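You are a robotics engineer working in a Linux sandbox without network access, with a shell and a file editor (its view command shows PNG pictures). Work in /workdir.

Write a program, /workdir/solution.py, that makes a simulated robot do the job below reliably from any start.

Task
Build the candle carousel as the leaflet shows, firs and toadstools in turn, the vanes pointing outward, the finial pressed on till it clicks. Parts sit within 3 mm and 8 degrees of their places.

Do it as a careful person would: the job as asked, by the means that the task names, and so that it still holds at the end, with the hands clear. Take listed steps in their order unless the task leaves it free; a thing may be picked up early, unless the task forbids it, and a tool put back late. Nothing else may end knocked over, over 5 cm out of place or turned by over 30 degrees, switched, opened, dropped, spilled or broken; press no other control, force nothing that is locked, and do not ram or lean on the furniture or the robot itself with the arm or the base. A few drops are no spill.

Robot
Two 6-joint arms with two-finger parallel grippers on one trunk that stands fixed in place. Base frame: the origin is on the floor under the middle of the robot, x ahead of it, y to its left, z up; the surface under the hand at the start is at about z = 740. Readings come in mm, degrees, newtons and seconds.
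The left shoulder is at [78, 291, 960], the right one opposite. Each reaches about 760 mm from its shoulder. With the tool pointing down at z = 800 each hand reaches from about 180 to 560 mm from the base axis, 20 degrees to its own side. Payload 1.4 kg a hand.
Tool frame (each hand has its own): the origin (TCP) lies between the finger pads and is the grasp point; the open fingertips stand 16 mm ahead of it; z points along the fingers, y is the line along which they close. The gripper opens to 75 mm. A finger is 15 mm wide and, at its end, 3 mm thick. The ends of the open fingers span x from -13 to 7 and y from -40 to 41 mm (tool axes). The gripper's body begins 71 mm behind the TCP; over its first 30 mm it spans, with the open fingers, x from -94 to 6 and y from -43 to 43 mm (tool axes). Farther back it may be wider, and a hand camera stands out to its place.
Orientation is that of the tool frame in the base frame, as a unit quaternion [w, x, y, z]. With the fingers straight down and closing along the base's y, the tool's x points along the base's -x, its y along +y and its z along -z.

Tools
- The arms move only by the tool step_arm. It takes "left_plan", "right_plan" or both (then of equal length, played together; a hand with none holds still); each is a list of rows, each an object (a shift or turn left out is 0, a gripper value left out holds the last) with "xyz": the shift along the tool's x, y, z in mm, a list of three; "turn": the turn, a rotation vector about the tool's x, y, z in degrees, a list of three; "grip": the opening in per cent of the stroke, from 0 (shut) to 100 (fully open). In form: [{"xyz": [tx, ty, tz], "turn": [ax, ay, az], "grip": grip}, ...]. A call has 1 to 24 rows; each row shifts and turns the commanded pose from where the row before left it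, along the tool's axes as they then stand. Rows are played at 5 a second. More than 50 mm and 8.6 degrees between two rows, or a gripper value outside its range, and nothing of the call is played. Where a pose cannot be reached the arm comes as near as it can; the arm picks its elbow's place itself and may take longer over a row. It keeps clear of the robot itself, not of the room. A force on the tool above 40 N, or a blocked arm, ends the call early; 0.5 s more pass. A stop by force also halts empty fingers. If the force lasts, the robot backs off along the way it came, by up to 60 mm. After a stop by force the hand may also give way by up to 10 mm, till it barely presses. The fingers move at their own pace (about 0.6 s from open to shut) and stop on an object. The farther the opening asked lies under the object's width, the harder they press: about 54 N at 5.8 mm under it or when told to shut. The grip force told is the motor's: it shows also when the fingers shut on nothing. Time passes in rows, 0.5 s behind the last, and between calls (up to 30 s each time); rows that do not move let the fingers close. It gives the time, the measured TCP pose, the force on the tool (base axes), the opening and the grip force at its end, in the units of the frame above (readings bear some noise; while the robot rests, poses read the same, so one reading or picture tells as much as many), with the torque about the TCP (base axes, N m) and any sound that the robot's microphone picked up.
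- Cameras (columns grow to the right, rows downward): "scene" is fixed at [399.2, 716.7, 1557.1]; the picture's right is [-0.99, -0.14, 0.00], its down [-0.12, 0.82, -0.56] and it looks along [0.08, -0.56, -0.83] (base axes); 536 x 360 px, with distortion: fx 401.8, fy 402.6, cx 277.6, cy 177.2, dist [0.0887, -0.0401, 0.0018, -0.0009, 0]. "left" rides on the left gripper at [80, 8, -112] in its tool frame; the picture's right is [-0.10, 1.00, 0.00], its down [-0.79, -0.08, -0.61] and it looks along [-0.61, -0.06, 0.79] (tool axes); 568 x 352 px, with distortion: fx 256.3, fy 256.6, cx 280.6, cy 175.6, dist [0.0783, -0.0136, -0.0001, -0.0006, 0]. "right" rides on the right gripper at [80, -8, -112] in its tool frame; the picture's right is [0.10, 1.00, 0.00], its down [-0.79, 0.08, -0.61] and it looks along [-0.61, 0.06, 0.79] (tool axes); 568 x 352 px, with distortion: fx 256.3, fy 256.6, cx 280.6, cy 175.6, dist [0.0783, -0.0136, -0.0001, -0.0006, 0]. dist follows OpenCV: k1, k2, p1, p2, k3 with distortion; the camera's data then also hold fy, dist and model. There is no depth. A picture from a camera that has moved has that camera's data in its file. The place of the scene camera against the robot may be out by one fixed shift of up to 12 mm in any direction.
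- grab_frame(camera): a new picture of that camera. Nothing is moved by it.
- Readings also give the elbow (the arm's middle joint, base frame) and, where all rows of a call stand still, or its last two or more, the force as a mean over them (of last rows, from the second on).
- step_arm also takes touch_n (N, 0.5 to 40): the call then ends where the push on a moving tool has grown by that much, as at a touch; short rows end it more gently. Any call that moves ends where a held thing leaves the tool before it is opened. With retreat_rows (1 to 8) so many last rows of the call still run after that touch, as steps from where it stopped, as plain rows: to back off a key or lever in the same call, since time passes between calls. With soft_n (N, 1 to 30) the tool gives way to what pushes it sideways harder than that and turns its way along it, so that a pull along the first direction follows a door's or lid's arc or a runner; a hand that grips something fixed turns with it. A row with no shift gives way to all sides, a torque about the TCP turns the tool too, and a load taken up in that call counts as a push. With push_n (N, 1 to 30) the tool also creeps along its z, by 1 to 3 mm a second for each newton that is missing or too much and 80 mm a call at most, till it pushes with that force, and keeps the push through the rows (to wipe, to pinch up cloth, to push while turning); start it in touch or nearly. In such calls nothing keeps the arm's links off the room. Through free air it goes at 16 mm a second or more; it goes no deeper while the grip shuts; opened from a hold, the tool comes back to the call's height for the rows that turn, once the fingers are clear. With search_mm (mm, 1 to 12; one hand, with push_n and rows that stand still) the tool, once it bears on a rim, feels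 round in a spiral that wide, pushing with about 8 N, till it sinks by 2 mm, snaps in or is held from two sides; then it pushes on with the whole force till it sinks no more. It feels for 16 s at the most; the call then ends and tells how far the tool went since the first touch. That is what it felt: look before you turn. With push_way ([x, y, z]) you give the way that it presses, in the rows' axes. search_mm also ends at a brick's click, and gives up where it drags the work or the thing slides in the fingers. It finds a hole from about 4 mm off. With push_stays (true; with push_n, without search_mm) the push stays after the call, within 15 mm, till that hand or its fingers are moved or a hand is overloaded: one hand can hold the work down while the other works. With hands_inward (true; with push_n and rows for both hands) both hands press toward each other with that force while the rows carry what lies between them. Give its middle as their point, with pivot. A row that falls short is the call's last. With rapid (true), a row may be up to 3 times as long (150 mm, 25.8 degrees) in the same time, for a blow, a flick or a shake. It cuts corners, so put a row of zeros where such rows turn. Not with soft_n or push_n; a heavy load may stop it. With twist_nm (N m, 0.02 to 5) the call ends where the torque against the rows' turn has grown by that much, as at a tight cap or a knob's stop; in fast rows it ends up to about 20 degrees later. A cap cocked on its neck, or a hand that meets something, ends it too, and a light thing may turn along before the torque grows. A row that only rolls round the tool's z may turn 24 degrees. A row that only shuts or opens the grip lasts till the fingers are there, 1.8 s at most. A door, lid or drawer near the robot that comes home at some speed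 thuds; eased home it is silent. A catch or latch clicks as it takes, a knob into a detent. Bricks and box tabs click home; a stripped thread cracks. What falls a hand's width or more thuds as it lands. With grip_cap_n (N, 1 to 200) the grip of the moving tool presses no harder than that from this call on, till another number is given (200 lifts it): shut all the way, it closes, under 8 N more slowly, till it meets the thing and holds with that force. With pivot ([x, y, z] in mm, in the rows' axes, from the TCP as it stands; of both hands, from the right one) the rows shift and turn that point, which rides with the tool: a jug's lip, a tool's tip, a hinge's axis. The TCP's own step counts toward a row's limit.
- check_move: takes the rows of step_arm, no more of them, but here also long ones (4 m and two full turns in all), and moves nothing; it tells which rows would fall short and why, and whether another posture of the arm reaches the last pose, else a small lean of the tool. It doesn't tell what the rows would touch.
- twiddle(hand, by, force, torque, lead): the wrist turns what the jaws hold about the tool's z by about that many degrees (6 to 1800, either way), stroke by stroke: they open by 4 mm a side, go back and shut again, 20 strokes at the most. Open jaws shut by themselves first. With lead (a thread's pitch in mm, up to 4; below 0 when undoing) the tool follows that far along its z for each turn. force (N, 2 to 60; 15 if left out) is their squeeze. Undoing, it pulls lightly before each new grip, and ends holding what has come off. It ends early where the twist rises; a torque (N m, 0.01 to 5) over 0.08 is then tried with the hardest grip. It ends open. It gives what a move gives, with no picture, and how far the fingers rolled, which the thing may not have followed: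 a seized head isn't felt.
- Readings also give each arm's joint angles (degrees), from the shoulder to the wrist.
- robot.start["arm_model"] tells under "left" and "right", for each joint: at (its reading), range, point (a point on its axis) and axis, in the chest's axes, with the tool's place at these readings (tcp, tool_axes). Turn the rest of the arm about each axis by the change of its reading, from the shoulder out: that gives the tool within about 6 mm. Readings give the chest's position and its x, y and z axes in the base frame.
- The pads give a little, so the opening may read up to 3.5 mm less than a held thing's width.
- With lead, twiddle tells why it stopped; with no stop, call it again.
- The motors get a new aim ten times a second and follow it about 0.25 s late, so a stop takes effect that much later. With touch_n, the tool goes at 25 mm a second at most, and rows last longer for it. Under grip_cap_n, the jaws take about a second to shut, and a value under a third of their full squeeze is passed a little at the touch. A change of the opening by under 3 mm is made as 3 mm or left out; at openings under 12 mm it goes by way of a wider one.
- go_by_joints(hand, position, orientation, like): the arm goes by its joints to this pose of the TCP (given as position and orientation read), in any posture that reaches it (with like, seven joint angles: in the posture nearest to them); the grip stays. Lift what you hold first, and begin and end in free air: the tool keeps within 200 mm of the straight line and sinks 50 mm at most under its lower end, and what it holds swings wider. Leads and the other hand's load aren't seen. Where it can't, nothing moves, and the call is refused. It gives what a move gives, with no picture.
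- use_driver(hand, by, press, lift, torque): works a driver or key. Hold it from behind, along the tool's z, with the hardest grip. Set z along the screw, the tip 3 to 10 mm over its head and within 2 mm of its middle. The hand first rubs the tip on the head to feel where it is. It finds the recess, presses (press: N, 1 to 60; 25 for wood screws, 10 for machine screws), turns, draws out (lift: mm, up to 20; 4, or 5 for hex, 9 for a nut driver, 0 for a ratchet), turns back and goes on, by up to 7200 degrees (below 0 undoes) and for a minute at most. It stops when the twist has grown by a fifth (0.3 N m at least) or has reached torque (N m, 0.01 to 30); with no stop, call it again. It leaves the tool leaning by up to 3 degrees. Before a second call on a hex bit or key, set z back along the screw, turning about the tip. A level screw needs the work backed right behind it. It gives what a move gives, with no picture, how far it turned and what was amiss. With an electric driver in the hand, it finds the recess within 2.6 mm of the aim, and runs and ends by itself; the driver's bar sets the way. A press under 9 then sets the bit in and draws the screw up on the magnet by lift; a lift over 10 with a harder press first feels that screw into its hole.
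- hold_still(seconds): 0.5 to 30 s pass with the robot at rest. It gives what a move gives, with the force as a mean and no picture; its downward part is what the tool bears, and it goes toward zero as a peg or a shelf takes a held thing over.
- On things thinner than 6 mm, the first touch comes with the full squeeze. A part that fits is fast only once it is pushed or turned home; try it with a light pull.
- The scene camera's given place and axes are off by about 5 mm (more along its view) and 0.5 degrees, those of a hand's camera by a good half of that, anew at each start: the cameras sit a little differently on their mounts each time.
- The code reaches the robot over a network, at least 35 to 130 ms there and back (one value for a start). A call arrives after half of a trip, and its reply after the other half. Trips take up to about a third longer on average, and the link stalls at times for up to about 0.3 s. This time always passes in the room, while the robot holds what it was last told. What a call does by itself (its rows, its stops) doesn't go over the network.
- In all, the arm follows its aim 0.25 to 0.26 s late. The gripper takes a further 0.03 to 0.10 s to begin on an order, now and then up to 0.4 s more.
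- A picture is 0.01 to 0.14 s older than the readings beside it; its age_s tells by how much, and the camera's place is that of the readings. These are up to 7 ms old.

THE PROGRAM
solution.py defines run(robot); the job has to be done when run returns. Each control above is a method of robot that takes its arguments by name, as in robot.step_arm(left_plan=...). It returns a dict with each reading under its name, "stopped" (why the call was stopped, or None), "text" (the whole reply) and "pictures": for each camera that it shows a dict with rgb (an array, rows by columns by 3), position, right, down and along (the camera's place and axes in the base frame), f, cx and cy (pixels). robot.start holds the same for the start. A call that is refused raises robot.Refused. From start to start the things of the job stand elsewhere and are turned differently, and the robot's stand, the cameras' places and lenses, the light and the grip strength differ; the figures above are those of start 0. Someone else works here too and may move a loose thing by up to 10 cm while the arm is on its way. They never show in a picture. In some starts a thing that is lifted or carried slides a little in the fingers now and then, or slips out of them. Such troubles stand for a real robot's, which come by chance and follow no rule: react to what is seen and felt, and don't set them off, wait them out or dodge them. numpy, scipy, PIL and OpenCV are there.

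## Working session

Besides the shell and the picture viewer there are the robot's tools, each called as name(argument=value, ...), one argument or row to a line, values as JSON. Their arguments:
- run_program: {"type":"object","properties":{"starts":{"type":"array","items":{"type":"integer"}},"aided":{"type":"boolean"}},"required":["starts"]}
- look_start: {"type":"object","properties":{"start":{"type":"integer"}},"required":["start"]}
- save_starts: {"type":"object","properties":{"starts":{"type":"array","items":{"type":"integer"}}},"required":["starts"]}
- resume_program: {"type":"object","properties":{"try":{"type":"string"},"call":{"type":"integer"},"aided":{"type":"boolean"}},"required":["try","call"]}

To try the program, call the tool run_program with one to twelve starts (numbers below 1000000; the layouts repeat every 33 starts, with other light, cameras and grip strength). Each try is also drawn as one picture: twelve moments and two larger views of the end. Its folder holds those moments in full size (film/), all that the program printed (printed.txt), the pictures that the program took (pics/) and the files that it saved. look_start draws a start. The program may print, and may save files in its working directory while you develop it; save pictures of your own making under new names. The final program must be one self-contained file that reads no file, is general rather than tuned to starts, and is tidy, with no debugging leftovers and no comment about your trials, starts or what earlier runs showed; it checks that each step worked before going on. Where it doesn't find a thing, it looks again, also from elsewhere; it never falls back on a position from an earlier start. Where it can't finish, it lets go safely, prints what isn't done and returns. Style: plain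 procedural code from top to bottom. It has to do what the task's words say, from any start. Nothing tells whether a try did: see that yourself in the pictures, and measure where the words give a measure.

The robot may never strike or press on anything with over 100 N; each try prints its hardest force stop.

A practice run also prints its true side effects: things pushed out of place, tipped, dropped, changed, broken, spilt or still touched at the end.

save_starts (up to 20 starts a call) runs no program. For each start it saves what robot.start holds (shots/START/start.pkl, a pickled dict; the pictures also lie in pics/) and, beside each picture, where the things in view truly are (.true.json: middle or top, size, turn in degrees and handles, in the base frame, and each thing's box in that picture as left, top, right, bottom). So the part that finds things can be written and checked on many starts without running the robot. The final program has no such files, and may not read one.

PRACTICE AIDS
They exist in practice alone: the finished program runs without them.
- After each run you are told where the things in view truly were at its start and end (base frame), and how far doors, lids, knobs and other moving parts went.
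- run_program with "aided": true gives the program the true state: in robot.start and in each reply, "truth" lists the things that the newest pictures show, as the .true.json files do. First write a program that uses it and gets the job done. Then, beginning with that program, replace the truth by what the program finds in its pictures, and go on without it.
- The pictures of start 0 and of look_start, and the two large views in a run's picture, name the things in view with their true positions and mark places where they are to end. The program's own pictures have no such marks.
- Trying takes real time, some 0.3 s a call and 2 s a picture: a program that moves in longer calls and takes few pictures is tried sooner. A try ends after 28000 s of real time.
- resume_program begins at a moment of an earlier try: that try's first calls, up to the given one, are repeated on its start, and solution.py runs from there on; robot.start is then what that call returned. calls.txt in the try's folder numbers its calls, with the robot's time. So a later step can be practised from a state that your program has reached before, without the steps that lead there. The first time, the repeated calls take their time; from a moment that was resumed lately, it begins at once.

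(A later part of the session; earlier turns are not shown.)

```bash
cd /workdir; cat src/g_find.py
```

```text
# ---------------------------------------------------------------- finding the parts
# Each kind has a mark: a patch of colour with its area in mm2, the point on the part that it stands for, and how far
# that point may be from the patch's middle. The rests are the part's own directions that are up as it stands or lies.

def mark(material, areas, point, slack, *rests):
    return Bag(material=material, areas=areas, point=np.array(point, float), slack=slack, rests=unit([UP, *rests]))


MARKS = dict(turntable=mark(BRIGHT, (1200, 8500), (0, 0, 33.8), 14, UP, (5, 0, 9), (5, 0, 9), (9, 0, -4)),
             beam=mark(RED, (500, 5000), (0, 0, 4.5), 24, UP, UP, (0, 5, 8), Y),
             hub=mark(RED, (150, 1500), (0, 0, 18), 22, UP, (5, 0, 9), (5, 0, 9), (6, 0, -8)),
             candle=mark(RED, (100, 1200), (0, 0, 32), 5, X),
             toadstool=mark(RED, (100, 750), (0, 0, 32.5), 3, (4, 0, 1), (1, 0, -1)),
             fir=mark(GREEN, (100, 1000), (0, 0, 31), 3, (5, 0, -1), (3, 0, 1)),
             finial=mark(GOLD, (120, 600), (0, 0, BALL), 3),
             vane=mark(RED, (8, 190), apply(BLADE, (56, 0, 0)), 2, (8, -95, 31), (8, -95, 31), (15, -99, 0),
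                       (-7, -45, 89), (-25, -60, 76), (-10, 41, -91), (8, 94, -33), (15, 99, 0)),
             pillar=mark(WOOD, (300, 2600), (0, 0, 60), 12, X))
HOMES = dict(candle=CANDLE_RACK, pillar=PILLAR_RACK)
SURE, LIKELY = 0.58, 0.44
FLIPPED_VANE, FLIPPED_BEAM = BLADE @ spin(180, X) @ inv(BLADE), at(0, 0, 9) @ spin(180, X)


def on_table(points):
    """Whether points are where a part may be."""
    return ((points > (-290, -560, TABLE_Z - 6)) & (points < (220, 560, 135))).all(-1)


def blobs(job, view, key):
    """The rays to the patches in a view that may be a mark, and the patches' solid angles."""
    mask = (view.likeness[key.material] > 110) & ~mask_of(view, view.blockers[:3] + job.parts, 5)
    count, labels, stats, middles = cv2.connectedComponentsWithStats(np.uint8(mask))
    vivid = np.bincount(labels[view.likeness[key.material] > 200], minlength=count) > 1
    ways = rays(view, np.nan_to_num(middles))
    sizes = stats[:, 4] * (ways @ world(view.camera)[:3, 2]) ** 3 / view.focal.prod()
    reach = (eye(view)[2] - 25) / np.maximum(-ways[:, 2], 0.01)
    keep = (on_table(eye(view) + reach[:, None] * ways) & vivid & (reach < 700)
            & (sizes * reach ** 2 > 0.7 * key.areas[0]) & (sizes * reach ** 2 < 2 * key.areas[1]))
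    return ways[keep], sizes[keep]


def anchors(job, views, key):
    """Places where rays to a mark's colour meet, those that the most views agree on first."""
    found = [blobs(job, view, key) for view in views]
    ways, sizes = (np.concatenate(column) for column in zip(*found))
    owner = np.repeat(np.arange(len(views)), [len(size) for _, size in found])
    eyes = np.array([eye(view) for view in views])[owner]
    i, j = np.nonzero((owner[:, None] < owner) & (ways @ ways.T < np.cos(np.radians(7))))
    across = np.cross(ways[i], ways[j])
    reach = (np.cross(eyes[j] - eyes[i], ways[j]) * across).sum(1) / (across ** 2).sum(1)
    points = eyes[i] + reach[:, None] * ways[i]
    points = points[on_table(points) & (abs(((eyes[j] - eyes[i]) * unit(across)).sum(1)) < 1.5 * key.slack + 1)]
    reach = points @ ways.T - (eyes * ways).sum(1)
    misses = norm(points[:, None] - eyes - reach[..., None] * ways)
    fitting = (reach > 30) & (sizes * reach ** 2 > key.areas[0]) & (sizes * reach ** 2 < key.areas[1])
    votes = fitting * np.maximum(0, 1 - (misses / (2 * key.slack + 1.5)) ** 2)
    places = []
    while len(points) and len(places) < 40 and votes.sum(1).max() > 1.2:
        best = votes.sum(1).argmax()
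        flats = votes[best, :, None, None] * (np.eye(3) - ways[:, :, None] * ways[:, None])
        place = np.linalg.solve(flats.sum(0), np.einsum('nij,nj->i', flats, eyes))
        witnesses = len(views_of(job, views, place, len(views)))
        if witnesses > 1 and on_table(place) and job.leaflet.query(place)[0] > 12:
            places.append((votes[best].sum() / (witnesses + 3), place))
        votes *= np.where(votes[best] > 0, 0.6, 1) * (norm(points - points[best]) > 1.2 * key.slack + 8)[:, None]
    return [place for _, place in sorted(places, key=lambda entry: -entry[0])]


def ridge_maps(view):
    """For eight directions, how near each pixel is to a picture edge that faces that way, from 0 to 255."""
    if view.ridges is None:
        grey = view.image.mean(2, keepdims=True)
        mixed = np.concatenate([grey, np.sqrt(3) * (view.image - grey)], 2) / np.float32(1)
        dx, dy = (cv2.Sobel(mixed.astype(np.float32), -1, k, 1 - k, scale=1 / 8) for k in (1, 0))
        xx, xy, yy = (dx * dx).sum(2), (dx * dy).sum(2), (dy * dy).sum(2)
        contrast = (xx + yy) / (0.06 * grey[..., 0] + 3) ** 2
        facing = np.arctan2(2 * xy, xx - yy)
        maps = [contrast / (1 + contrast) * ramp(np.cos(facing - k * np.pi / 4), 0.3, 0.85) for k in range(8)]
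        view.ridges = np.array([cv2.GaussianBlur(cv2.dilate(np.uint8(255 * m), None), (0, 0), 1) for m in maps])
    return view.ridges


def explained(job, view):
    """The pixels of a view that show a gripper or an edge of a known thing."""
    mask = np.zeros(view.rgb.shape[:2], np.uint8)
    for body in scene(job):
        u, v = contour(view, body, [body], 1).uv.round().astype(int).T
        mask[v, u] = 1
    return (cv2.dilate(mask, np.ones((5, 5), np.uint8)) > 0) | mask_of(view, view.blockers)


def rate(views, body, poses, count):
    """A quick score for many poses of a shape, from about so many of its edge samples in each view."""
    total, weight = np.zeros(len(poses)), np.full(len(poses), 1e-6)
    for view in views:
        ridges, to_camera = ridge_maps(view), inv(world(view.camera)) @ poses
        edges = body.edges[RANDOM.permutation(len(body.edges))]
        eyes = inv(to_camera)[:, :3, 3]

        def showing(rows, origins):
            left, right = (origins @ n.T > (n * rows[:, :3]).sum(1) for n in (rows[:, 6:9], rows[:, 9:12]))
            return left, right, (left != right) | (left & (rows[:, 14] > 0))

        edges = edges[:int(count / showing(edges, eyes[:8])[2].mean())]
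        left, right, shows = showing(edges, eyes)
        pose, row = np.nonzero(shows)
        R = to_camera[pose, :3, :3]
        points = np.einsum('nij,nj->ni', R, edges[row, :3]) + to_camera[pose, :3, 3]
        uv = project(view, points)
        tangent = np.einsum('nij,nj->ni', R, edges[row, 3:6])
        tangent = tangent[:, :2] - tangent[:, 2:] * points[:, :2] / points[:, 2:]
        normal = unit(tangent)[:, ::-1] * (-1, 1)
        (u, v), (ul, vl), (ur, vr) = (np.clip(uv + k * normal + 0.5, 0, view.size - 1).astype(int).T
                                      for k in (0, -2, 2))
        colour = np.minimum(view.likeness[np.where(left[pose, row], edges[row, 12], ANY).astype(int), vl, ul],
                            view.likeness[np.where(right[pose, row], edges[row, 13], ANY).astype(int), vr, ur]) / 255
        ridge = ridges[np.round(np.arctan2(normal[:, 1], normal[:, 0]) * 8 / np.pi).astype(int) % 8, v, u] / 255
        length, seen = norm(tangent) * edges[row, 15], in_picture(view, uv) & ~view.covered[v, u]
        total += np.bincount(pose, length * np.where(seen, (0.2 + 0.8 * colour) * (0.3 + 0.7 * ridge), 0.3), len(poses))
        weight += np.bincount(pose, length, len(poses))
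    return total / weight


def ground_gap(body, poses):
    """How high above the mat or the table a shape's lowest point is."""
    points = apply(poses, body.corners[::1 + len(body.corners) // 60])
    return (points[..., 2] - floor_height(points)).min(-1)


def likely_poses(views, kind, place, slack):
    """The best few poses of a kind with its mark near a place or, with more slack than the mark's, its middle."""
    key, body = MARKS[kind], SHAPES[kind]
    count = 20000 if slack > key.slack and kind == 'vane' else 6000 if kind == 'vane' or slack > 10 else 1200
    ups = key.rests[RANDOM.integers(len(key.rests), size=count)]
    wobble = RANDOM.normal(size=(count, 3)) * RANDOM.choice([1, 1, 8, 8, 25], (count, 1)) * (kind != 'finial')
    poses = (frame(place + RANDOM.normal(size=(count, 3)) * slack * (0.6 if slack > 10 else 0.4))
             @ spin(RANDOM.uniform(0, 360, count)) @ turn(wobble) @ tilt(ups, UP)
             @ frame(-(body.middle if slack > key.slack else key.point)))
    if slack > 10:
        poses[:, 2, 3] -= ground_gap(body, poses)
    return narrowed(views, kind, poses, slack, grounded=True)


def narrowed(views, kind, poses, slack, grounded):
    """The best few distinct ones of many poses of a kind, by a search that narrows round by round."""
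    key, body = MARKS[kind], SHAPES[kind]
    for keep, samples, size in ((150, 20, 1), (60, 40, 0.6), (30, 70, 0.35), (30, 120, 0)):
        gaps = ground_gap(body, poses)
        poses, gaps = poses[gaps > -6], gaps[gaps > -6]
        if not len(poses):
            return []
        scores = rate(views, body, poses, samples) - 0.04 * grounded * ramp(abs(gaps), 2, 8)
        poses = poses[np.argsort(-scores)[:keep]]
        if size:
            spreads = size * np.repeat([1 + slack / 8, 6 * (kind != 'finial')], 3)
            steps = RANDOM.normal(size=(9, len(poses), 6)) * spreads
            poses = np.r_[poses, nudged(poses, steps, key.point).reshape(-1, 4, 4)]
    distinct = []
    for pose in poses:
        if all(difference(kind, pose, known) > 7 for known in distinct):
            distinct.append(pose)
    return distinct[:3]


def difference(kind, a, b):
    """How far apart two poses of a part are, in mm, leaving out turns that don't change its form."""
    points = dict(vane=[(0, 0, 0), (70, 0, 20)], beam=[(-80, 0, 4.5), (80, 0, 4.5)], finial=[(0, 0, BALL)])
    points = np.array(points.get(kind, [(0, 0, 0), 2 * SHAPES[kind].middle * UP]), float)
    return min(norm(apply(a, points) - apply(b, points[::way])).max() for way in ((1, -1) if kind == 'beam' else (1,)))


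def views_of(job, views, place, most, own=None):
    """The nearest views that have a place in sight."""
    def sees(view):
        seen = apply(inv(world(view.camera)), place + ring(10, 4, 6))
        bodies = [*view.blockers, *[body for body in scene(job) if body is not own]]
        return (seen[:, 2].min() > 30 and in_picture(view, project(view, seen)).all()
                and in_sight(eye(view), place + ring(10, 4, 6), bodies).sum() > 1)

    return sorted(filter(sees, views), key=lambda view: norm(eye(view) - place))[:most]


def new_part(kind, T):
    return node(T, shape=SHAPES[kind], kind=kind, steady=False, seat=None, hole_seen=False, studied=False)


def refine(job, part, views, doubt, widths):
    """Fits a part to views. Returns how well it matches them, leaving out the worst view of every three."""
    bodies = [body for body in scene(job) if body is not part] + [part]
    lines = fit([(view, part) for view in views], [loose(part, doubt, MARKS[part.kind].point)], bodies, widths)[0]
    return agreement(sorted(lines, key=lambda line: line.match.mean())[len(lines) // 3:])[0]


def levelled(kind, pose):
    """The nearest upright pose of a part, with its mark in the same place."""
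    return nudged(pose, np.r_[0, 0, 0, turn_vector(tilt(pose[:3, 2], UP))], MARKS[kind].point)


def is_possible(job, part):
    """Whether a part is on the table, and inside other things by no more than its peg."""
    points = apply(part.T, part.shape.skin[::1 + len(part.shape.skin) // 200])
    inside = (points[:, 2] < floor_height(points) - 2) | (job.leaflet.query(points)[0] < 12)
    for body in scene(job):
        local, planes = apply(inv(world(body)), points), body.shape.planes
        inside |= (planes[..., :3] @ local.T + planes[..., 3:]).max(1).min(0) < 0.5
    return inside.mean() < (0.3 if part.kind in HOMES else 0.15) and on_table(apply(part.T, part.shape.middle))


def best_at(job, views, kind, place, slack):
    """The part of a kind that best explains the views of a place, or None."""
    views, best = views_of(job, views, place, 6), None
    poses = likely_poses(views[:5], kind, place, slack) if len(views) > 1 else []
    for pose in poses + [pose @ FLIPPED_VANE for pose in poses[:2] if kind == 'vane']:
        part = new_part(kind, pose)
        part.match = refine(job, part, views, spread(4, 0.01 if kind == 'finial' else 8), (4, 2.5, 1.5))
        if (best is None or part.match > best.match) and is_possible(job, part):
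            best = part
    if best is None:
        return None
    if kind == 'beam' and best.T[2, 2] < 0:
        best.T = best.T @ FLIPPED_BEAM
    if angle(best.T[:3, 2], UP) < 22:
        upright = new_part(kind, levelled(kind, best.T))
        upright.match = refine(job, upright, views, spread(3, (0.1, 0.1, 3)), (2.5, 1.5))
        lies_flat = kind == 'beam' and upright.match > SURE and abs(ground_gap(upright.shape, upright.T)) < 1.5
        best = upright if lies_flat or upright.match > best.match - 0.025 else best
    return best


def ground_map(job, views, points, value):
    """The mean of a value that the views' pixels have at points, where no known thing is in the way."""
    total, weight = np.zeros(points.shape[:2]), np.full(points.shape[:2], 0.5)
    for view in views:
        seen = apply(inv(world(view.camera)), points)
        uv = project(view, seen)
        free = np.float32(~mask_of(view, view.blockers + scene(job), 5) & ~view.covered)
        trust = sample(free, uv) * in_picture(view, uv) * (seen[..., 2] > 30) / (1 + (norm(seen) / 500) ** 8)
        total, weight = total + trust * sample(np.float32(value(view)), uv), weight + trust
    return total / weight


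def ground_points(xs, ys, height):
    points = np.dstack([*np.meshgrid(xs, ys), np.zeros((len(ys), len(xs)))])
    return points + (floor_height(points) + height)[..., None] * UP


def leftovers(job, views):
    """The places where the views show edges that no known thing explains, the plainest first."""
    points = ground_points(np.arange(-260, 220, 4), np.arange(-520, 521, 4), 8)
    score = ground_map(job, views, points, lambda view: ramp(1.0 * ridge_maps(view).max(0), 50, 150))
    clear = job.leaflet.query(points)[0] > 20
    score, places = cv2.GaussianBlur(score * clear * on_table(points), (0, 0), 2.5), []
    while len(places) < 16 and score.max() > 0.1:
        places.append(points.reshape(-1, 3)[score.argmax()])
        score[norm(points - places[-1]) < 45] = 0
    return places


def find_leaflet(job, views):
    """Finds the foot of the leaflet, where the bare table ends, and puts its leaning face on that."""
    points = ground_points(np.arange(135, 360, 3), np.arange(-390, 391, 10), 0)
    pale = ground_map(job, views, points, lambda view: view.likeness[PALE] / 255) > 0.4
    feet = points[np.arange(len(points)), pale.argmax(1)][pale.any(1)]
    if len(feet) > 10:
        pairs = feet[RANDOM.integers(len(feet), size=(200, 2))]
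        ways = unit(pairs[:, 1] - pairs[:, 0] + 1e-3 * Y)
        on_line = norm(np.cross(feet - pairs[:, :1], ways[:, None])) < 5
        feet, back = feet[on_line[on_line.sum(1).argmax()]], np.cross(ways[on_line.sum(1).argmax()], UP)
        ends = feet.mean(0) + np.outer((-1, 1), unit(feet[-1] - feet[0])) * max(210, 420 - norm(feet[-1] - feet[0]) / 2)
        job.leaflet = leaflet_on(ends, back * np.sign(back[0]))
        job.feet = feet  #DEV


def is_taken(job, place):
    return any(gap_to(body.shape, apply(inv(world(body)), place[None])) < 1 for body in scene(job))


def missing(job, kind):
    return COUNTS[kind] - sum(part.kind == kind for part in job.parts)


def accept(job, part):
    """Adds a part that was found, unless all of its kind are known or its place is taken."""
    taken = [p for p in job.parts if p.kind == part.kind and difference(p.kind, world(p), part.T) < 16]
    if missing(job, part.kind) and not taken and is_possible(job, part):
        job.parts.append(part)


def search_places(job, views, kind, places, slack):
    """Adds the parts of a kind that the views plainly show near the places. Returns those that they may show."""
    doubtful = []
    for place in places:
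        if missing(job, kind) and (slack > 10 or not is_taken(job, place)):
            part = best_at(job, views, kind, place, slack)
            FOUND(kind, place, part)  #DEV
            if part is not None and part.match > SURE:
                accept(job, part)
            elif part is not None and part.match > LIKELY:
                doubtful.append(part)
    return doubtful


def find_threaded_beam(job, views):
    """Finds a beam that hangs on the spindle."""
    views = views_of(job, views, 45 * X + 105 * UP, 3) + views_of(job, views, -45 * X + 105 * UP, 3)
    if len(views) > 1 and missing(job, 'beam') and seated(job, 'turntable'):
        for view in views:
            view.covered = mask_of(view, view.blockers)
        heights, spins, tilts = RANDOM.uniform((60, 0, -12), (140, 180, 12), (4000, 3)).T
        for pose in narrowed(views, 'beam', frame(np.outer(heights, UP)) @ spin(spins) @ spin(tilts, Y), 4, False):
            part = new_part('beam', pose)
            part.match = refine(job, part, views, spread(2, 5), (4, 2.5, 1.5))
            if part.match > SURE and norm(part.T[:2, 3]) < 8:
                accept(job, part)


def find_parts(job, views):
    """Finds the parts that aren't known yet: on seats, in racks, by their marks, and last by any edges left over.

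    Returns the finds that it is less sure of, the best first.
    """
    find_seated(job, views)
    find_threaded_beam(job, views)
    for kind, homes in HOMES.items():
        for home in homes[:len(homes) * bool(missing(job, kind))]:
            part = new_part(kind, home)
            near = views_of(job, views, apply(home, MARKS[kind].point), 6)
            part.match = refine(job, part, near, spread(1.5, 1), (3, 1.5))
            if part.match > LIKELY and not is_taken(job, apply(part.T, MARKS[kind].point)):
                job.parts.append(part)
    doubtful = []
    for by_mark in (True, False):
        for kind in ('candle', 'toadstool', 'fir', 'finial', 'vane', 'turntable', 'hub', 'beam', 'pillar'):
            if missing(job, kind):
                for view in views:
                    view.covered = explained(job, view)
                places = anchors(job, views, MARKS[kind])[:14] if by_mark else leftovers(job, views)
                doubtful += search_places(job, views, kind, places, MARKS[kind].slack if by_mark else 30)
    return sorted(doubtful, key=lambda part: -part.match)


def search(job):
    """Looks for the parts that aren't known: round the place where one was lost, or else all over the table."""
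    if job.last_seen is not None:
        place, job.last_seen = job.last_seen, None
        views = look_round(job, place)
        if len(views) > 1:
            find_parts(job, views)
        return
    views = []
    for hand in job.hands:
        if other(job, hand).sightings:
            rest(job, other(job, hand))
        views += [] if hand.sightings else find_kit(job, hand)
        views += survey(job, hand, 25 * bool(job.surveys))
    for view in views:
        view.covered = explained(job, view)
    if not job.surveys:
        find_leaflet(job, views)
    job.surveys += 1
    for part in find_parts(job, views):
        accept(job, part)
    DEBUG('survey', len(views), [k for k in COUNTS if missing(job, k)], [(p.kind, round(p.match, 2)) for p in job.parts if getattr(p, "match", 1) < .58])  #DEV
```

```bash
cd /workdir; cat src/h_plan.py
```

```text
# ---------------------------------------------------------------- ways to hold the parts
# A set of grasps has the tool's poses on the part (T), the part's width between the fingers, and a cost for each.

OPENING, RELEASE, BACK_OFF = 14.0, 9.0, 45.0
ROUND = spin(np.arange(0, 360, 10))
SYMMETRY = dict({kind: ROUND for kind in SHAPES}, beam=spin([0, 180]), vane=spin([0]))


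def between_pads(points, margin):
    """Which points in the tool's frame lie between the fingers, with the fingers' outline grown by a margin."""
    x, _, z = np.moveaxis(points, -1, 0)
    return (z < 13.5 + margin) & (x < 8 + margin) & (x > 0.94 * z - 17.5 - margin) & (z > -40 - 10 * margin)


def span(body, poses, margin=1.5):
    """Where a shape begins and ends along the line of closing, for poses of it in the tool's frame."""
    points = apply(poses, body.skin[::1 + len(body.skin) // 1500])
    within = between_pads(points, margin)
    return np.where(within, points[..., 1], 99).min(-1), np.where(within, points[..., 1], -99).max(-1)


def width_error(body, pose, width):
    """By how many mm a shape, at a pose in the tool's frame, is too thin or too thick for fingers shut to a width."""
    return min(abs(np.add(span(body, pose, margin), (width / 2, -width / 2))).sum() for margin in (1.5, 0, -1.5, -3))


def suits(kind, grasp, width):
    """Whether the open gripper gets to a grasp from outside the part, and closes without meeting another bit of it."""
    points = apply(inv(grasp), SHAPES[kind].skin[::2])
    folded = np.c_[points[:, 0], abs(points[:, 1]) - width / 2, points[:, 2]]
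    inside = (abs(points[:, 0]) < 15) & (folded[:, 1] < OPENING / 2) & (points[:, 2] < 18 - BACK_OFF)
    return (not inside.any() and gap_to(FINGERS[1], folded) > -1.1 and gap_to(PALM, points) > 6
            and all(gap_to(FINGERS[1], folded + (0, -OPENING / 2, back)) > 2 for back in (10, 20, 35))
            and width_error(SHAPES[kind], inv(grasp), width) < 7)


def grasp_set(rows):
    return Bag(**dict(zip(('T', 'width', 'cost'), map(np.array, zip(*rows)))))


def blindness(kind, grasp):
    """A cost for a grasp in which the hand's camera looks along an upright part, and so cannot see how it leans."""
    sight = angle(grasp[:3, :3] @ (80, 0, -112), UP)
    return 8 * (1 - ramp(sight, 15, 45)) * (kind in ('fir', 'toadstool', 'pillar', 'candle'))


def grasps_at(kind, spots):
    """The grasps that close along the y axis of the spots, from all round that axis and at several depths."""
    return grasp_set([(T, width, cost + 0.5 * abs(depth - depths[0]) + blindness(kind, T))
                      for spot, width, cost, depths in spots
                      for pitch, depth in zip(*grid(range(-180, 180, 10), depths))
                      for T in [spot @ pointing(0, pitch) @ at(0, 0, -depth)] if suits(kind, T, width)])


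def both_ways(spot, *rest):
    return [(spot, *rest), (spot @ spin(180), *rest)]


SPOTS = dict(
    turntable=[(at(0, 0, 68), 13.8, 0, (2,)), (at(0, 0, 125), 5.7, 6, (2,))],
    fir=[(at(0, 0, 19), 24.4, 0, (6, 10)), (at(0, 0, 30.5), 20.4, 8, (7,)), (at(0, 0, 10.5), 11.6, 4, (8, 11))],
    toadstool=[(at(0, 0, 29), 24.8, 0, (2, 8)), (at(0, 0, 16), 14, 0, (6, 10))],
    pillar=[(at(0, 0, 62), 15.1, 0, (2, 8)), (at(0, 0, 102), 15.9, 5, (3, 8))],
    candle=[(at(0, 0, 45), 13.8, 0, (2, 8)), (at(0, 0, 52), 13.8, 2, (6, 10)), (at(0, 0, 12), 13.8, 8, (2, 8))],
    beam=[(at(x, 0, 4.5), 18, abs(x) / 12, (10.5, 8)) for x in (-45, -25, 25, 45)]
    + [spot for x in (-40, 40) for spot in both_ways(at(x, 0, 4.5) @ spin(90, X), 9, 6, (5,))],
    hub=[(at(0, 0, 34), 11.8, 0, (9, 11)), (at(-26, 0, 18) @ spin(90, X), 12, 8, (5,)),
         (at(-26, 0, 18) @ spin(-90, X), 12, 8, (5,))],
    vane=both_ways(at(0, 0, 22.5), 11.6, 2, (10,)) + both_ways(BLADE @ at(62, 0), 36, 8, (8, 11))
    + both_ways(BLADE @ at(30, 0) @ spin(90, X), 2, 5, (8, 12))
    + both_ways(BLADE @ at(58, 0) @ spin(90, X), 2, 7, (8, 13, 18))
    + [(at(0, 0, 6) @ spin(a), 5.9, 12, (12.5,)) for a in (0, 90, 180, 270)],
    finial=[(at(0, 0, BALL) @ spin(lean, X), 24, abs(lean) / 5 + 2 * (depth - 7), (depth,))
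            for lean in (0, -20, 20, -40, 40) for depth in (7, 8.5, 10)])
PINCHES = {kind: [(*spot[:3], spot[3][0]) for spot in spots] for kind, spots in SPOTS.items()}
PINCHES['vane'] += (both_ways(at(0, 0, 14.5) @ spin(90, X), 25, 6, 7) + both_ways(at(0, 0, 20), 11.6, 2, 8)
                    + both_ways(BLADE @ at(26, 0), 23, 6, 8) + both_ways(BLADE @ at(44, 0), 30, 6, 8)
                    + both_ways(BLADE @ at(44, 0) @ spin(90, X), 2, 5, 12))
GRASPS = {kind: grasps_at(kind, spots) for kind, spots in SPOTS.items()}
AXLES = dict(turntable=GRASPS['turntable'],
             hub=grasps_at('hub', [(at(0, 0, 35), 11.2, 0, (9,)), (at(0, 0, 44), 5.2, 3, (10,))]))


def hold_of(hand):
    return grasp_set([(inv(hand.held.T), hand.width, 0)])


# ---------------------------------------------------------------- choosing how to take, to pass and to set a part

SWAP_COST, TURN_COST, TOO_DEAR = 22, 18, 58
PUSHES = dict({kind: (3, 6, 9) for kind in SHAPES}, finial=(6, 12, 16, 20, 24, 28, 32, 20, 32))


def strain(hand, q):
    """A cost for joints that are near their limits, near the robot's body or where something went wrong before."""
    cost = 0.4 * np.maximum(0, 14 - joint_room(q)) + 0.02 * abs(q[..., 4]) + 0.02 * abs(q[..., 5])
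    cost += 1.5 * np.maximum(0, 4 - joint_room(q))
    cost += 0.5 * np.maximum(0, -28 - q[..., 1]) + 0.8 * np.maximum(0, -48 - q[..., 2])
    return cost + sum(15 * np.exp(-(norm(q - bad) / 20) ** 2) for bad in hand.shunned)


def tightness(spare):
    return np.where(spare > 0, 12 / (1 + np.maximum(spare, 0)) - 1, np.inf)


def pose_costs(hand, tools, gaps, around, lift, slack=0, load=None, push=0):
    """Costs of tool poses that the open hand enters along its fingers, pushes down at and leaves upward.

    There is a row of poses for each gap. The cost is infinite where a pose won't do or its row has better ones.
    """
    costs, spare = np.full(tools.shape[:2], np.inf), np.full(tools.shape[:2], 10.0)
    q = np.zeros(tools.shape[:2] + (4, 6))
    near = joint_room(joints_for(hand, tools)) > -2 * slack
    T = tools[near]
    q[near] = joints_for(hand, np.stack([T, T @ at(0, 0, -15), at(0, 0, lift) @ T, T @ at(0, 0, -BACK_OFF)], 1))
    near[near] = joint_room(q[near]).min(1) > -2 * slack
    near[near] = joint_room(q[near, 0] + strain_for(q[near, 0], push)) > -2 * slack - 2
    costs[near] = strain(hand, q[near]).max(1)
    for stations, stride, keep in (((0,), 12, 60), ((0, 2, 3), 5, 12), ((0,), 1, 4), ((1, 2, 3), 2, 2)):
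        total = costs + tightness(spare)
        np.put_along_axis(costs, np.argsort(total, 1)[:, keep:], np.inf, 1)
        rows, columns = np.nonzero(np.isfinite(costs + total))
        for station, first in zip(*grid(stations, range(0, len(rows), 150))):
            some = rows[first:first + 150], columns[first:first + 150]
            here = room_at(hand, around, q[(*some, station)], gaps[some[0]], load, stride)
            spare[some] = np.minimum(spare[some], here + slack)
    return costs + tightness(spare)


def best_poses(hand, poses, grasps, opening, around, lift, slack=0, push=0):
    """For each grasp the cost and the index of the best one of a part's poses."""
    costs = pose_costs(hand, poses @ grasps.T[:, None], grasps.width + opening, around, lift, slack, push=push)
    return costs.min(1), costs.argmin(1)


def seat_poses(kind, seats):
    return np.concatenate([world(seat) @ SYMMETRY[kind] for seat in seats])


def takes_from(kind, T, width):
    """How the other hand may take a part that is held so: costs, and poses on the part, for each grasp and spin."""
    grasps = GRASPS[kind]
    takes = SYMMETRY[kind][::2 if kind in ('candle', 'fir', 'toadstool') else 1] @ grasps.T[:, None]
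    fingers = [FINGERS[side].skin + (0, side * gap / 2, -back) for side in (-1, 1) for gap, back in
               ((width, 0), (width + RELEASE, 0), (width + RELEASE, 20))]
    giver = cKDTree(np.concatenate([*fingers, thinned(PALM.skin, 1.3)]), balanced_tree=False)
    spare = np.where(angle((inv(T) @ takes)[..., :3, 2], UP) > 50, 10.0, 0)
    for opening, back, stride in ((OPENING, 0, 12), (0, 0, 3), (OPENING, 0, 3), (OPENING, 20, 6)):
        some = np.nonzero(spare > 0)
        points, needs = gripper_points(grasps.width[some[0]] + opening, stride)
        points = apply(inv(T) @ takes[some] @ at(0, 0, -back), points)
        distances = giver.query(points, distance_upper_bound=40)[0]
        spare[some] = np.minimum(spare[some], (distances - 2 * needs + 1.5).min(1, initial=10))
    return tightness(spare) + 1.5 * np.maximum(0, 8 - spare) + grasps.cost[:, None], takes


def has_leeway(hand, tools):
    """Whether the arm has some degrees to spare at tool poses, and where it backs off from them."""
    able = joint_room(joints_for(hand, tools)) > 5
    able[able] = joint_room(joints_for(hand, tools[able] @ at(0, 0, -BACK_OFF))) > 5
    return able


def meeting_tools(job, hand):
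    """Many poses of a tool in the free air between the two arms, all well within its reach."""
    places = apply(job.stand.T, RANDOM.uniform((300, -110, 930), (470, 110, 1100), (80000, 3)))
    tools = frame(places, Rotation.random(len(places), random_state=RANDOM).as_matrix())
    return tools[has_leeway(hand, tools)]


def overhang(tools):
    """A cost for holding a part where it would fall on the carousel."""
    return 10 * (1 - ramp(norm(tools[:, :2, 3]), 70, 170))


def meeting(job, kind, giver, T, width, take, take_width, arounds):
    """The cost and the giver's tool pose of the best place to pass a part from one grasp to another."""
    taker = other(job, giver)
    tools = np.array([giver.meetings, giver.meetings @ inv(T) @ take])
    tools = tools[:, has_leeway(taker, tools[1])]
    if tools.shape[1] < 4:
        return np.inf, None
    q = [joints_for(hand, poses) for hand, poses in zip((giver, taker), tools)]
    best = np.argsort(strain(giver, q[0]) + strain(taker, q[1]) + overhang(tools[0]))[:16]
    load = apply(inv(T), SHAPES[kind].corners)
    costs = sum(pose_costs(hand, poses[best, None], np.full(len(best), gap + OPENING), arounds[hand], 0, -2, load)[:, 0]
                for hand, poses, gap, load in zip((giver, taker), tools, (width, take_width), (load, None)))
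    costs += overhang(tools[0, best])
    a, b = (body_points(hand, joints[best], 0, None, 12) for hand, joints in zip((giver, taker), q))
    apart = norm(a[0][:, :, None] - b[0][:, None]) - a[1][:, None] - b[1]
    costs[np.minimum(apart[:, -10:].min((1, 2)), apart[:, :, -10:].min((1, 2))) < 10] = np.inf
    return costs.min() / 2, tools[0, best[costs.argmin()]]


def best_swap(job, kind, giver, T, width, endings, arounds, limit, twice):
    """The best change of hands after which a part can be set, at once or with a second change, or None."""
    taker, widths = other(job, giver), GRASPS[kind].width
    costs, takes = takes_from(kind, T, width)
    best, tries = Bag(cost=limit), 0
    totals = SWAP_COST + costs + (SWAP_COST + endings[giver].min() if twice else endings[taker][:, None])
    order = np.argsort((totals + twice * RANDOM.uniform(0, 10, costs.shape)).ravel())
    for k, j in zip(*np.unravel_index(order, costs.shape)):
        if not totals[k, j] < best.cost - 1 or tries > (5 if twice else 12):
            break
        cost, tool = meeting(job, kind, giver, T, width, takes[k, j], widths[k], arounds)
        tries += 0.04 if tool is None else 0.4 if cost == np.inf else 1
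        cost += SWAP_COST + costs[k, j] + (0 if twice else endings[taker][k])
        if twice and cost < best.cost:
            back = best_swap(job, kind, taker, takes[k, j], widths[k], endings, arounds, best.cost - cost, False)
            cost += back.cost if back else np.inf
        if cost < best.cost:
            best = Bag(cost=cost, tool=tool, T=takes[k, j], width=widths[k])
    return best if best.cost < limit else None


def endings_for(job, kind, seats, arounds):
    """For each hand and grasp, what it costs to set a part on the best of the seats."""
    return {hand: GRASPS[kind].cost + best_poses(hand, seat_poses(kind, seats), GRASPS[kind], RELEASE, arounds[hand],
                                                 seats[0].depth + 14, 0, max(PUSHES[kind]))[0] for hand in job.hands}


def new_pick(hand, part, around, T, width, number, effort):
    """A way to take a part. The effort is greater where the fingers might shut on something else as well."""
    nearest = around[0].tree.query(apply(world(part) @ T, gripper_points(width)[0]), distance_upper_bound=3)[0].min()
    return Bag(part=part, hand=hand, T=T, width=width, number=number, effort=effort + 7 * max(0, 3 - nearest))


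def exact_picks(hand, part, around, slack):
    grasps, spins = GRASPS[part.kind], SYMMETRY[part.kind]
    costs, best = best_poses(hand, world(part) @ spins, grasps, OPENING, around, 35, slack)
    costs += grasps.cost / 2
    return [new_pick(hand, part, around, spins[best[k]] @ grasps.T[k], grasps.width[k], k, costs[k])
            for k in np.nonzero(np.isfinite(costs))[0]]


def skewed_picks(hand, part, around, slack, count=80000):
    """Picks that close somewhat askew on a part. The fingers hold it so, or turn it straight as they shut."""
    rows = RANDOM.integers(len(PINCHES[part.kind]), size=count)
    places, widths, costs, depths = (np.array(column)[rows] for column in zip(*PINCHES[part.kind]))
    skews, shallow = RANDOM.normal(size=(count, 3)) * (17, 0, 17), RANDOM.uniform(-3, 4, count)
    T = (RANDOM.choice(SYMMETRY[part.kind], count) @ places @ turn(skews)
         @ pointing(0, RANDOM.uniform(-180, 180, count))
         @ frame(np.outer(np.minimum(depths + shallow, np.maximum(depths, 11.5)), -UP)))
    some = np.nonzero((norm(skews) < 42) & (T[:, :3, 2] @ world(part)[2, :3] < -0.5))[0]
    some = some[joint_room(joints_for(hand, world(part) @ T[some])) > -slack][:2000]
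    low, high = span(part.shape, inv(T[some]))
    T, spans, excess = T[some] @ frame(np.outer(low + high, Y / 2)), high - low, high - low - widths[some]
    costs = (costs + 0.35 * norm(skews) + shallow)[some]
    costs += np.where((spans > 0) & (excess < 16), 0.3 * abs(excess), np.inf)
    costs += pose_costs(hand, world(part) @ T[:, None], spans + OPENING, around, 35, slack)[:, 0]
    return [new_pick(hand, part, around, T[k], spans[k], None, costs[k] + 8)
            for k in np.argsort(costs)[:40] if costs[k] < np.inf and suits(part.kind, T[k], spans[k])]


def add_onward_costs(job, picks, endings, arounds):
    """Notes what it costs to set the part after each pick: at once or, for the easiest picks, by changing hands."""
    least = min(costs.min() for costs in endings.values())
    for pick in picks:
        pick.onward = np.inf if pick.number is None else endings[pick.hand][pick.number]
    for twice, count in ((False, 12), (True, 6)):
        for pick in sorted(picks, key=lambda pick: pick.effort + RANDOM.uniform(0, 4))[:count]:
            limit = min(3 * TOO_DEAR, *[p.effort + p.onward for p in picks]) - pick.effort
            if limit > (1 + twice) * SWAP_COST + least + 8:
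                swap = best_swap(job, pick.part.kind, pick.hand, pick.T, pick.width, endings, arounds, limit, twice)
                pick.onward = swap.cost if swap else pick.onward


def pick_cost(pick):
    return pick.effort + min(pick.onward, 3 * TOO_DEAR)


def plan_pick(job, parts, seats):
    """The part, the hand and the grasp with which one of the seats is filled most easily, or None."""
    arounds = {hand: surroundings(job, hand, partner=()) for hand in job.hands}
    endings, picks = endings_for(job, parts[0].kind, seats, arounds), []
    for picker, slack in ((exact_picks, 0), (skewed_picks, 0), (exact_picks, 2), (skewed_picks, 2), (skewed_picks, 3)):
        if not picks or not slack and min(map(pick_cost, picks)) > TOO_DEAR:
            more = [pick for part in parts for hand in job.hands
                    for pick in picker(hand, part, surroundings(job, hand, [part], partner=()), slack)]
            add_onward_costs(job, more, endings, arounds)
            picks += more
    return min(picks, key=pick_cost, default=None)


def easiest_pick(job, part):
    picks = [pick for picker in (exact_picks, skewed_picks) for hand in job.hands
             for pick in picker(hand, part, surroundings(job, hand, [part], partner=()), 0)]
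    return min(picks, key=lambda pick: pick.effort, default=Bag(effort=np.inf))


def plan_early_pick(job):
    """A pick for a vane that would be much harder to get at with the carousel standing before it, or None."""
    carousel = [new_part(kind, T) for kind, row in SEATS.items() if row.carrier is None for T in row.poses]
    later = Bag(**{**vars(job), 'parts': job.parts + carousel})
    for vane in lying(job, 'vane'):
        if apply(vane.T, vane.shape.middle)[0] > 50:
            pick = easiest_pick(job, vane)
            if pick.effort < 25 and easiest_pick(later, vane).effort > max(28, pick.effort + 10):
                return pick
    return None


def plan_seating(job, hand, seats, slack=1.0):
    """The cost, the seat and the part's pose on it for the best way to set what a hand holds."""
    kind, around = hand.held.kind, surroundings(job, hand, partner=())
    poses = seat_poses(kind, seats)
    cost, k = best_poses(hand, poses, hold_of(hand), RELEASE, around, seats[0].depth + 14, slack, max(PUSHES[kind]))
    return Bag(cost=cost[0], seat=seats[k[0] * len(seats) // len(poses)], T=poses[k[0]])


def plan_stroke(job, wheel, degrees):
    """The free hand and the grasp on a wheel's axle that best turn it so far, or a part of the way. None if none do."""
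    grasps = AXLES[wheel.kind]
    for most in (60, 30, 15):
        strokes, step = [], np.clip(degrees, -most, most)
        for hand in [hand for hand in job.hands if not hand.held]:
            tools = (wheel.T @ spin(np.linspace(0, step, 5)))[:, None, None] @ ROUND @ grasps.T[:, None]
            q, gaps = joints_for(hand, tools), grasps.width + OPENING
            usable = (joint_room(q).min(0) > 3) & (abs(np.diff(q, axis=0)).max((0, 3)) < 40)
            tools[0][~usable] = np.nan
            costs = pose_costs(hand, tools[0], gaps, surroundings(job, hand, [wheel], partner=()), 0)
            fixed = surroundings(job, hand, with_riders(job, [wheel]), partner=())
            for k, j in zip(*np.nonzero(np.isfinite(costs))):
                leaving = joints_for(hand, tools[-1, k, j] @ at(0, 0, -BACK_OFF))
                if joint_room(leaving) > 0:
                    spare = room_at(hand, fixed, np.r_[q[1:, k, j], [leaving]], gaps[k], None, 3).min()
                    cost = costs[k, j] + grasps.cost[k] + tightness(spare) + strain(hand, q[-1, k, j])
                    strokes.append(Bag(cost=cost, wheel=wheel, degrees=step, hand=hand, T=ROUND[j] @ grasps.T[k],
                                       width=grasps.width[k]))
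        if any(stroke.cost < np.inf for stroke in strokes):
            return min(strokes, key=lambda stroke: stroke.cost)
    return None


def plan_turn(job, hand, seats, limit):
    """The first stroke of the best turn of the seats' wheel after which a held part can be set, or None."""
    wheel, pose, costs = seats[0].parent, seats[0].parent.T, {}
    for degrees in (-135, -90, -60, -30, 30, 60, 90, 135, 180):
        wheel.T = pose @ spin(degrees)
        costs[degrees] = TURN_COST + abs(degrees) / 6 + plan_seating(job, hand, seats).cost
    wheel.T = pose
    for degrees in sorted(costs, key=costs.get):
        stroke = plan_stroke(job, wheel, degrees) if costs[degrees] < limit else None
        if stroke:
            stroke.cost = costs[degrees]
            return stroke
    return None


def plan_swap(job, hand, seats, limit):
    kind, hold = hand.held.kind, hold_of(hand)
    arounds = {h: surroundings(job, h, partner=()) for h in job.hands}
    endings = endings_for(job, kind, seats, arounds)
    return (best_swap(job, kind, hand, hold.T[0], hand.width, endings, arounds, limit, False)
            or best_swap(job, kind, hand, hold.T[0], hand.width, endings, arounds, limit, True))
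```

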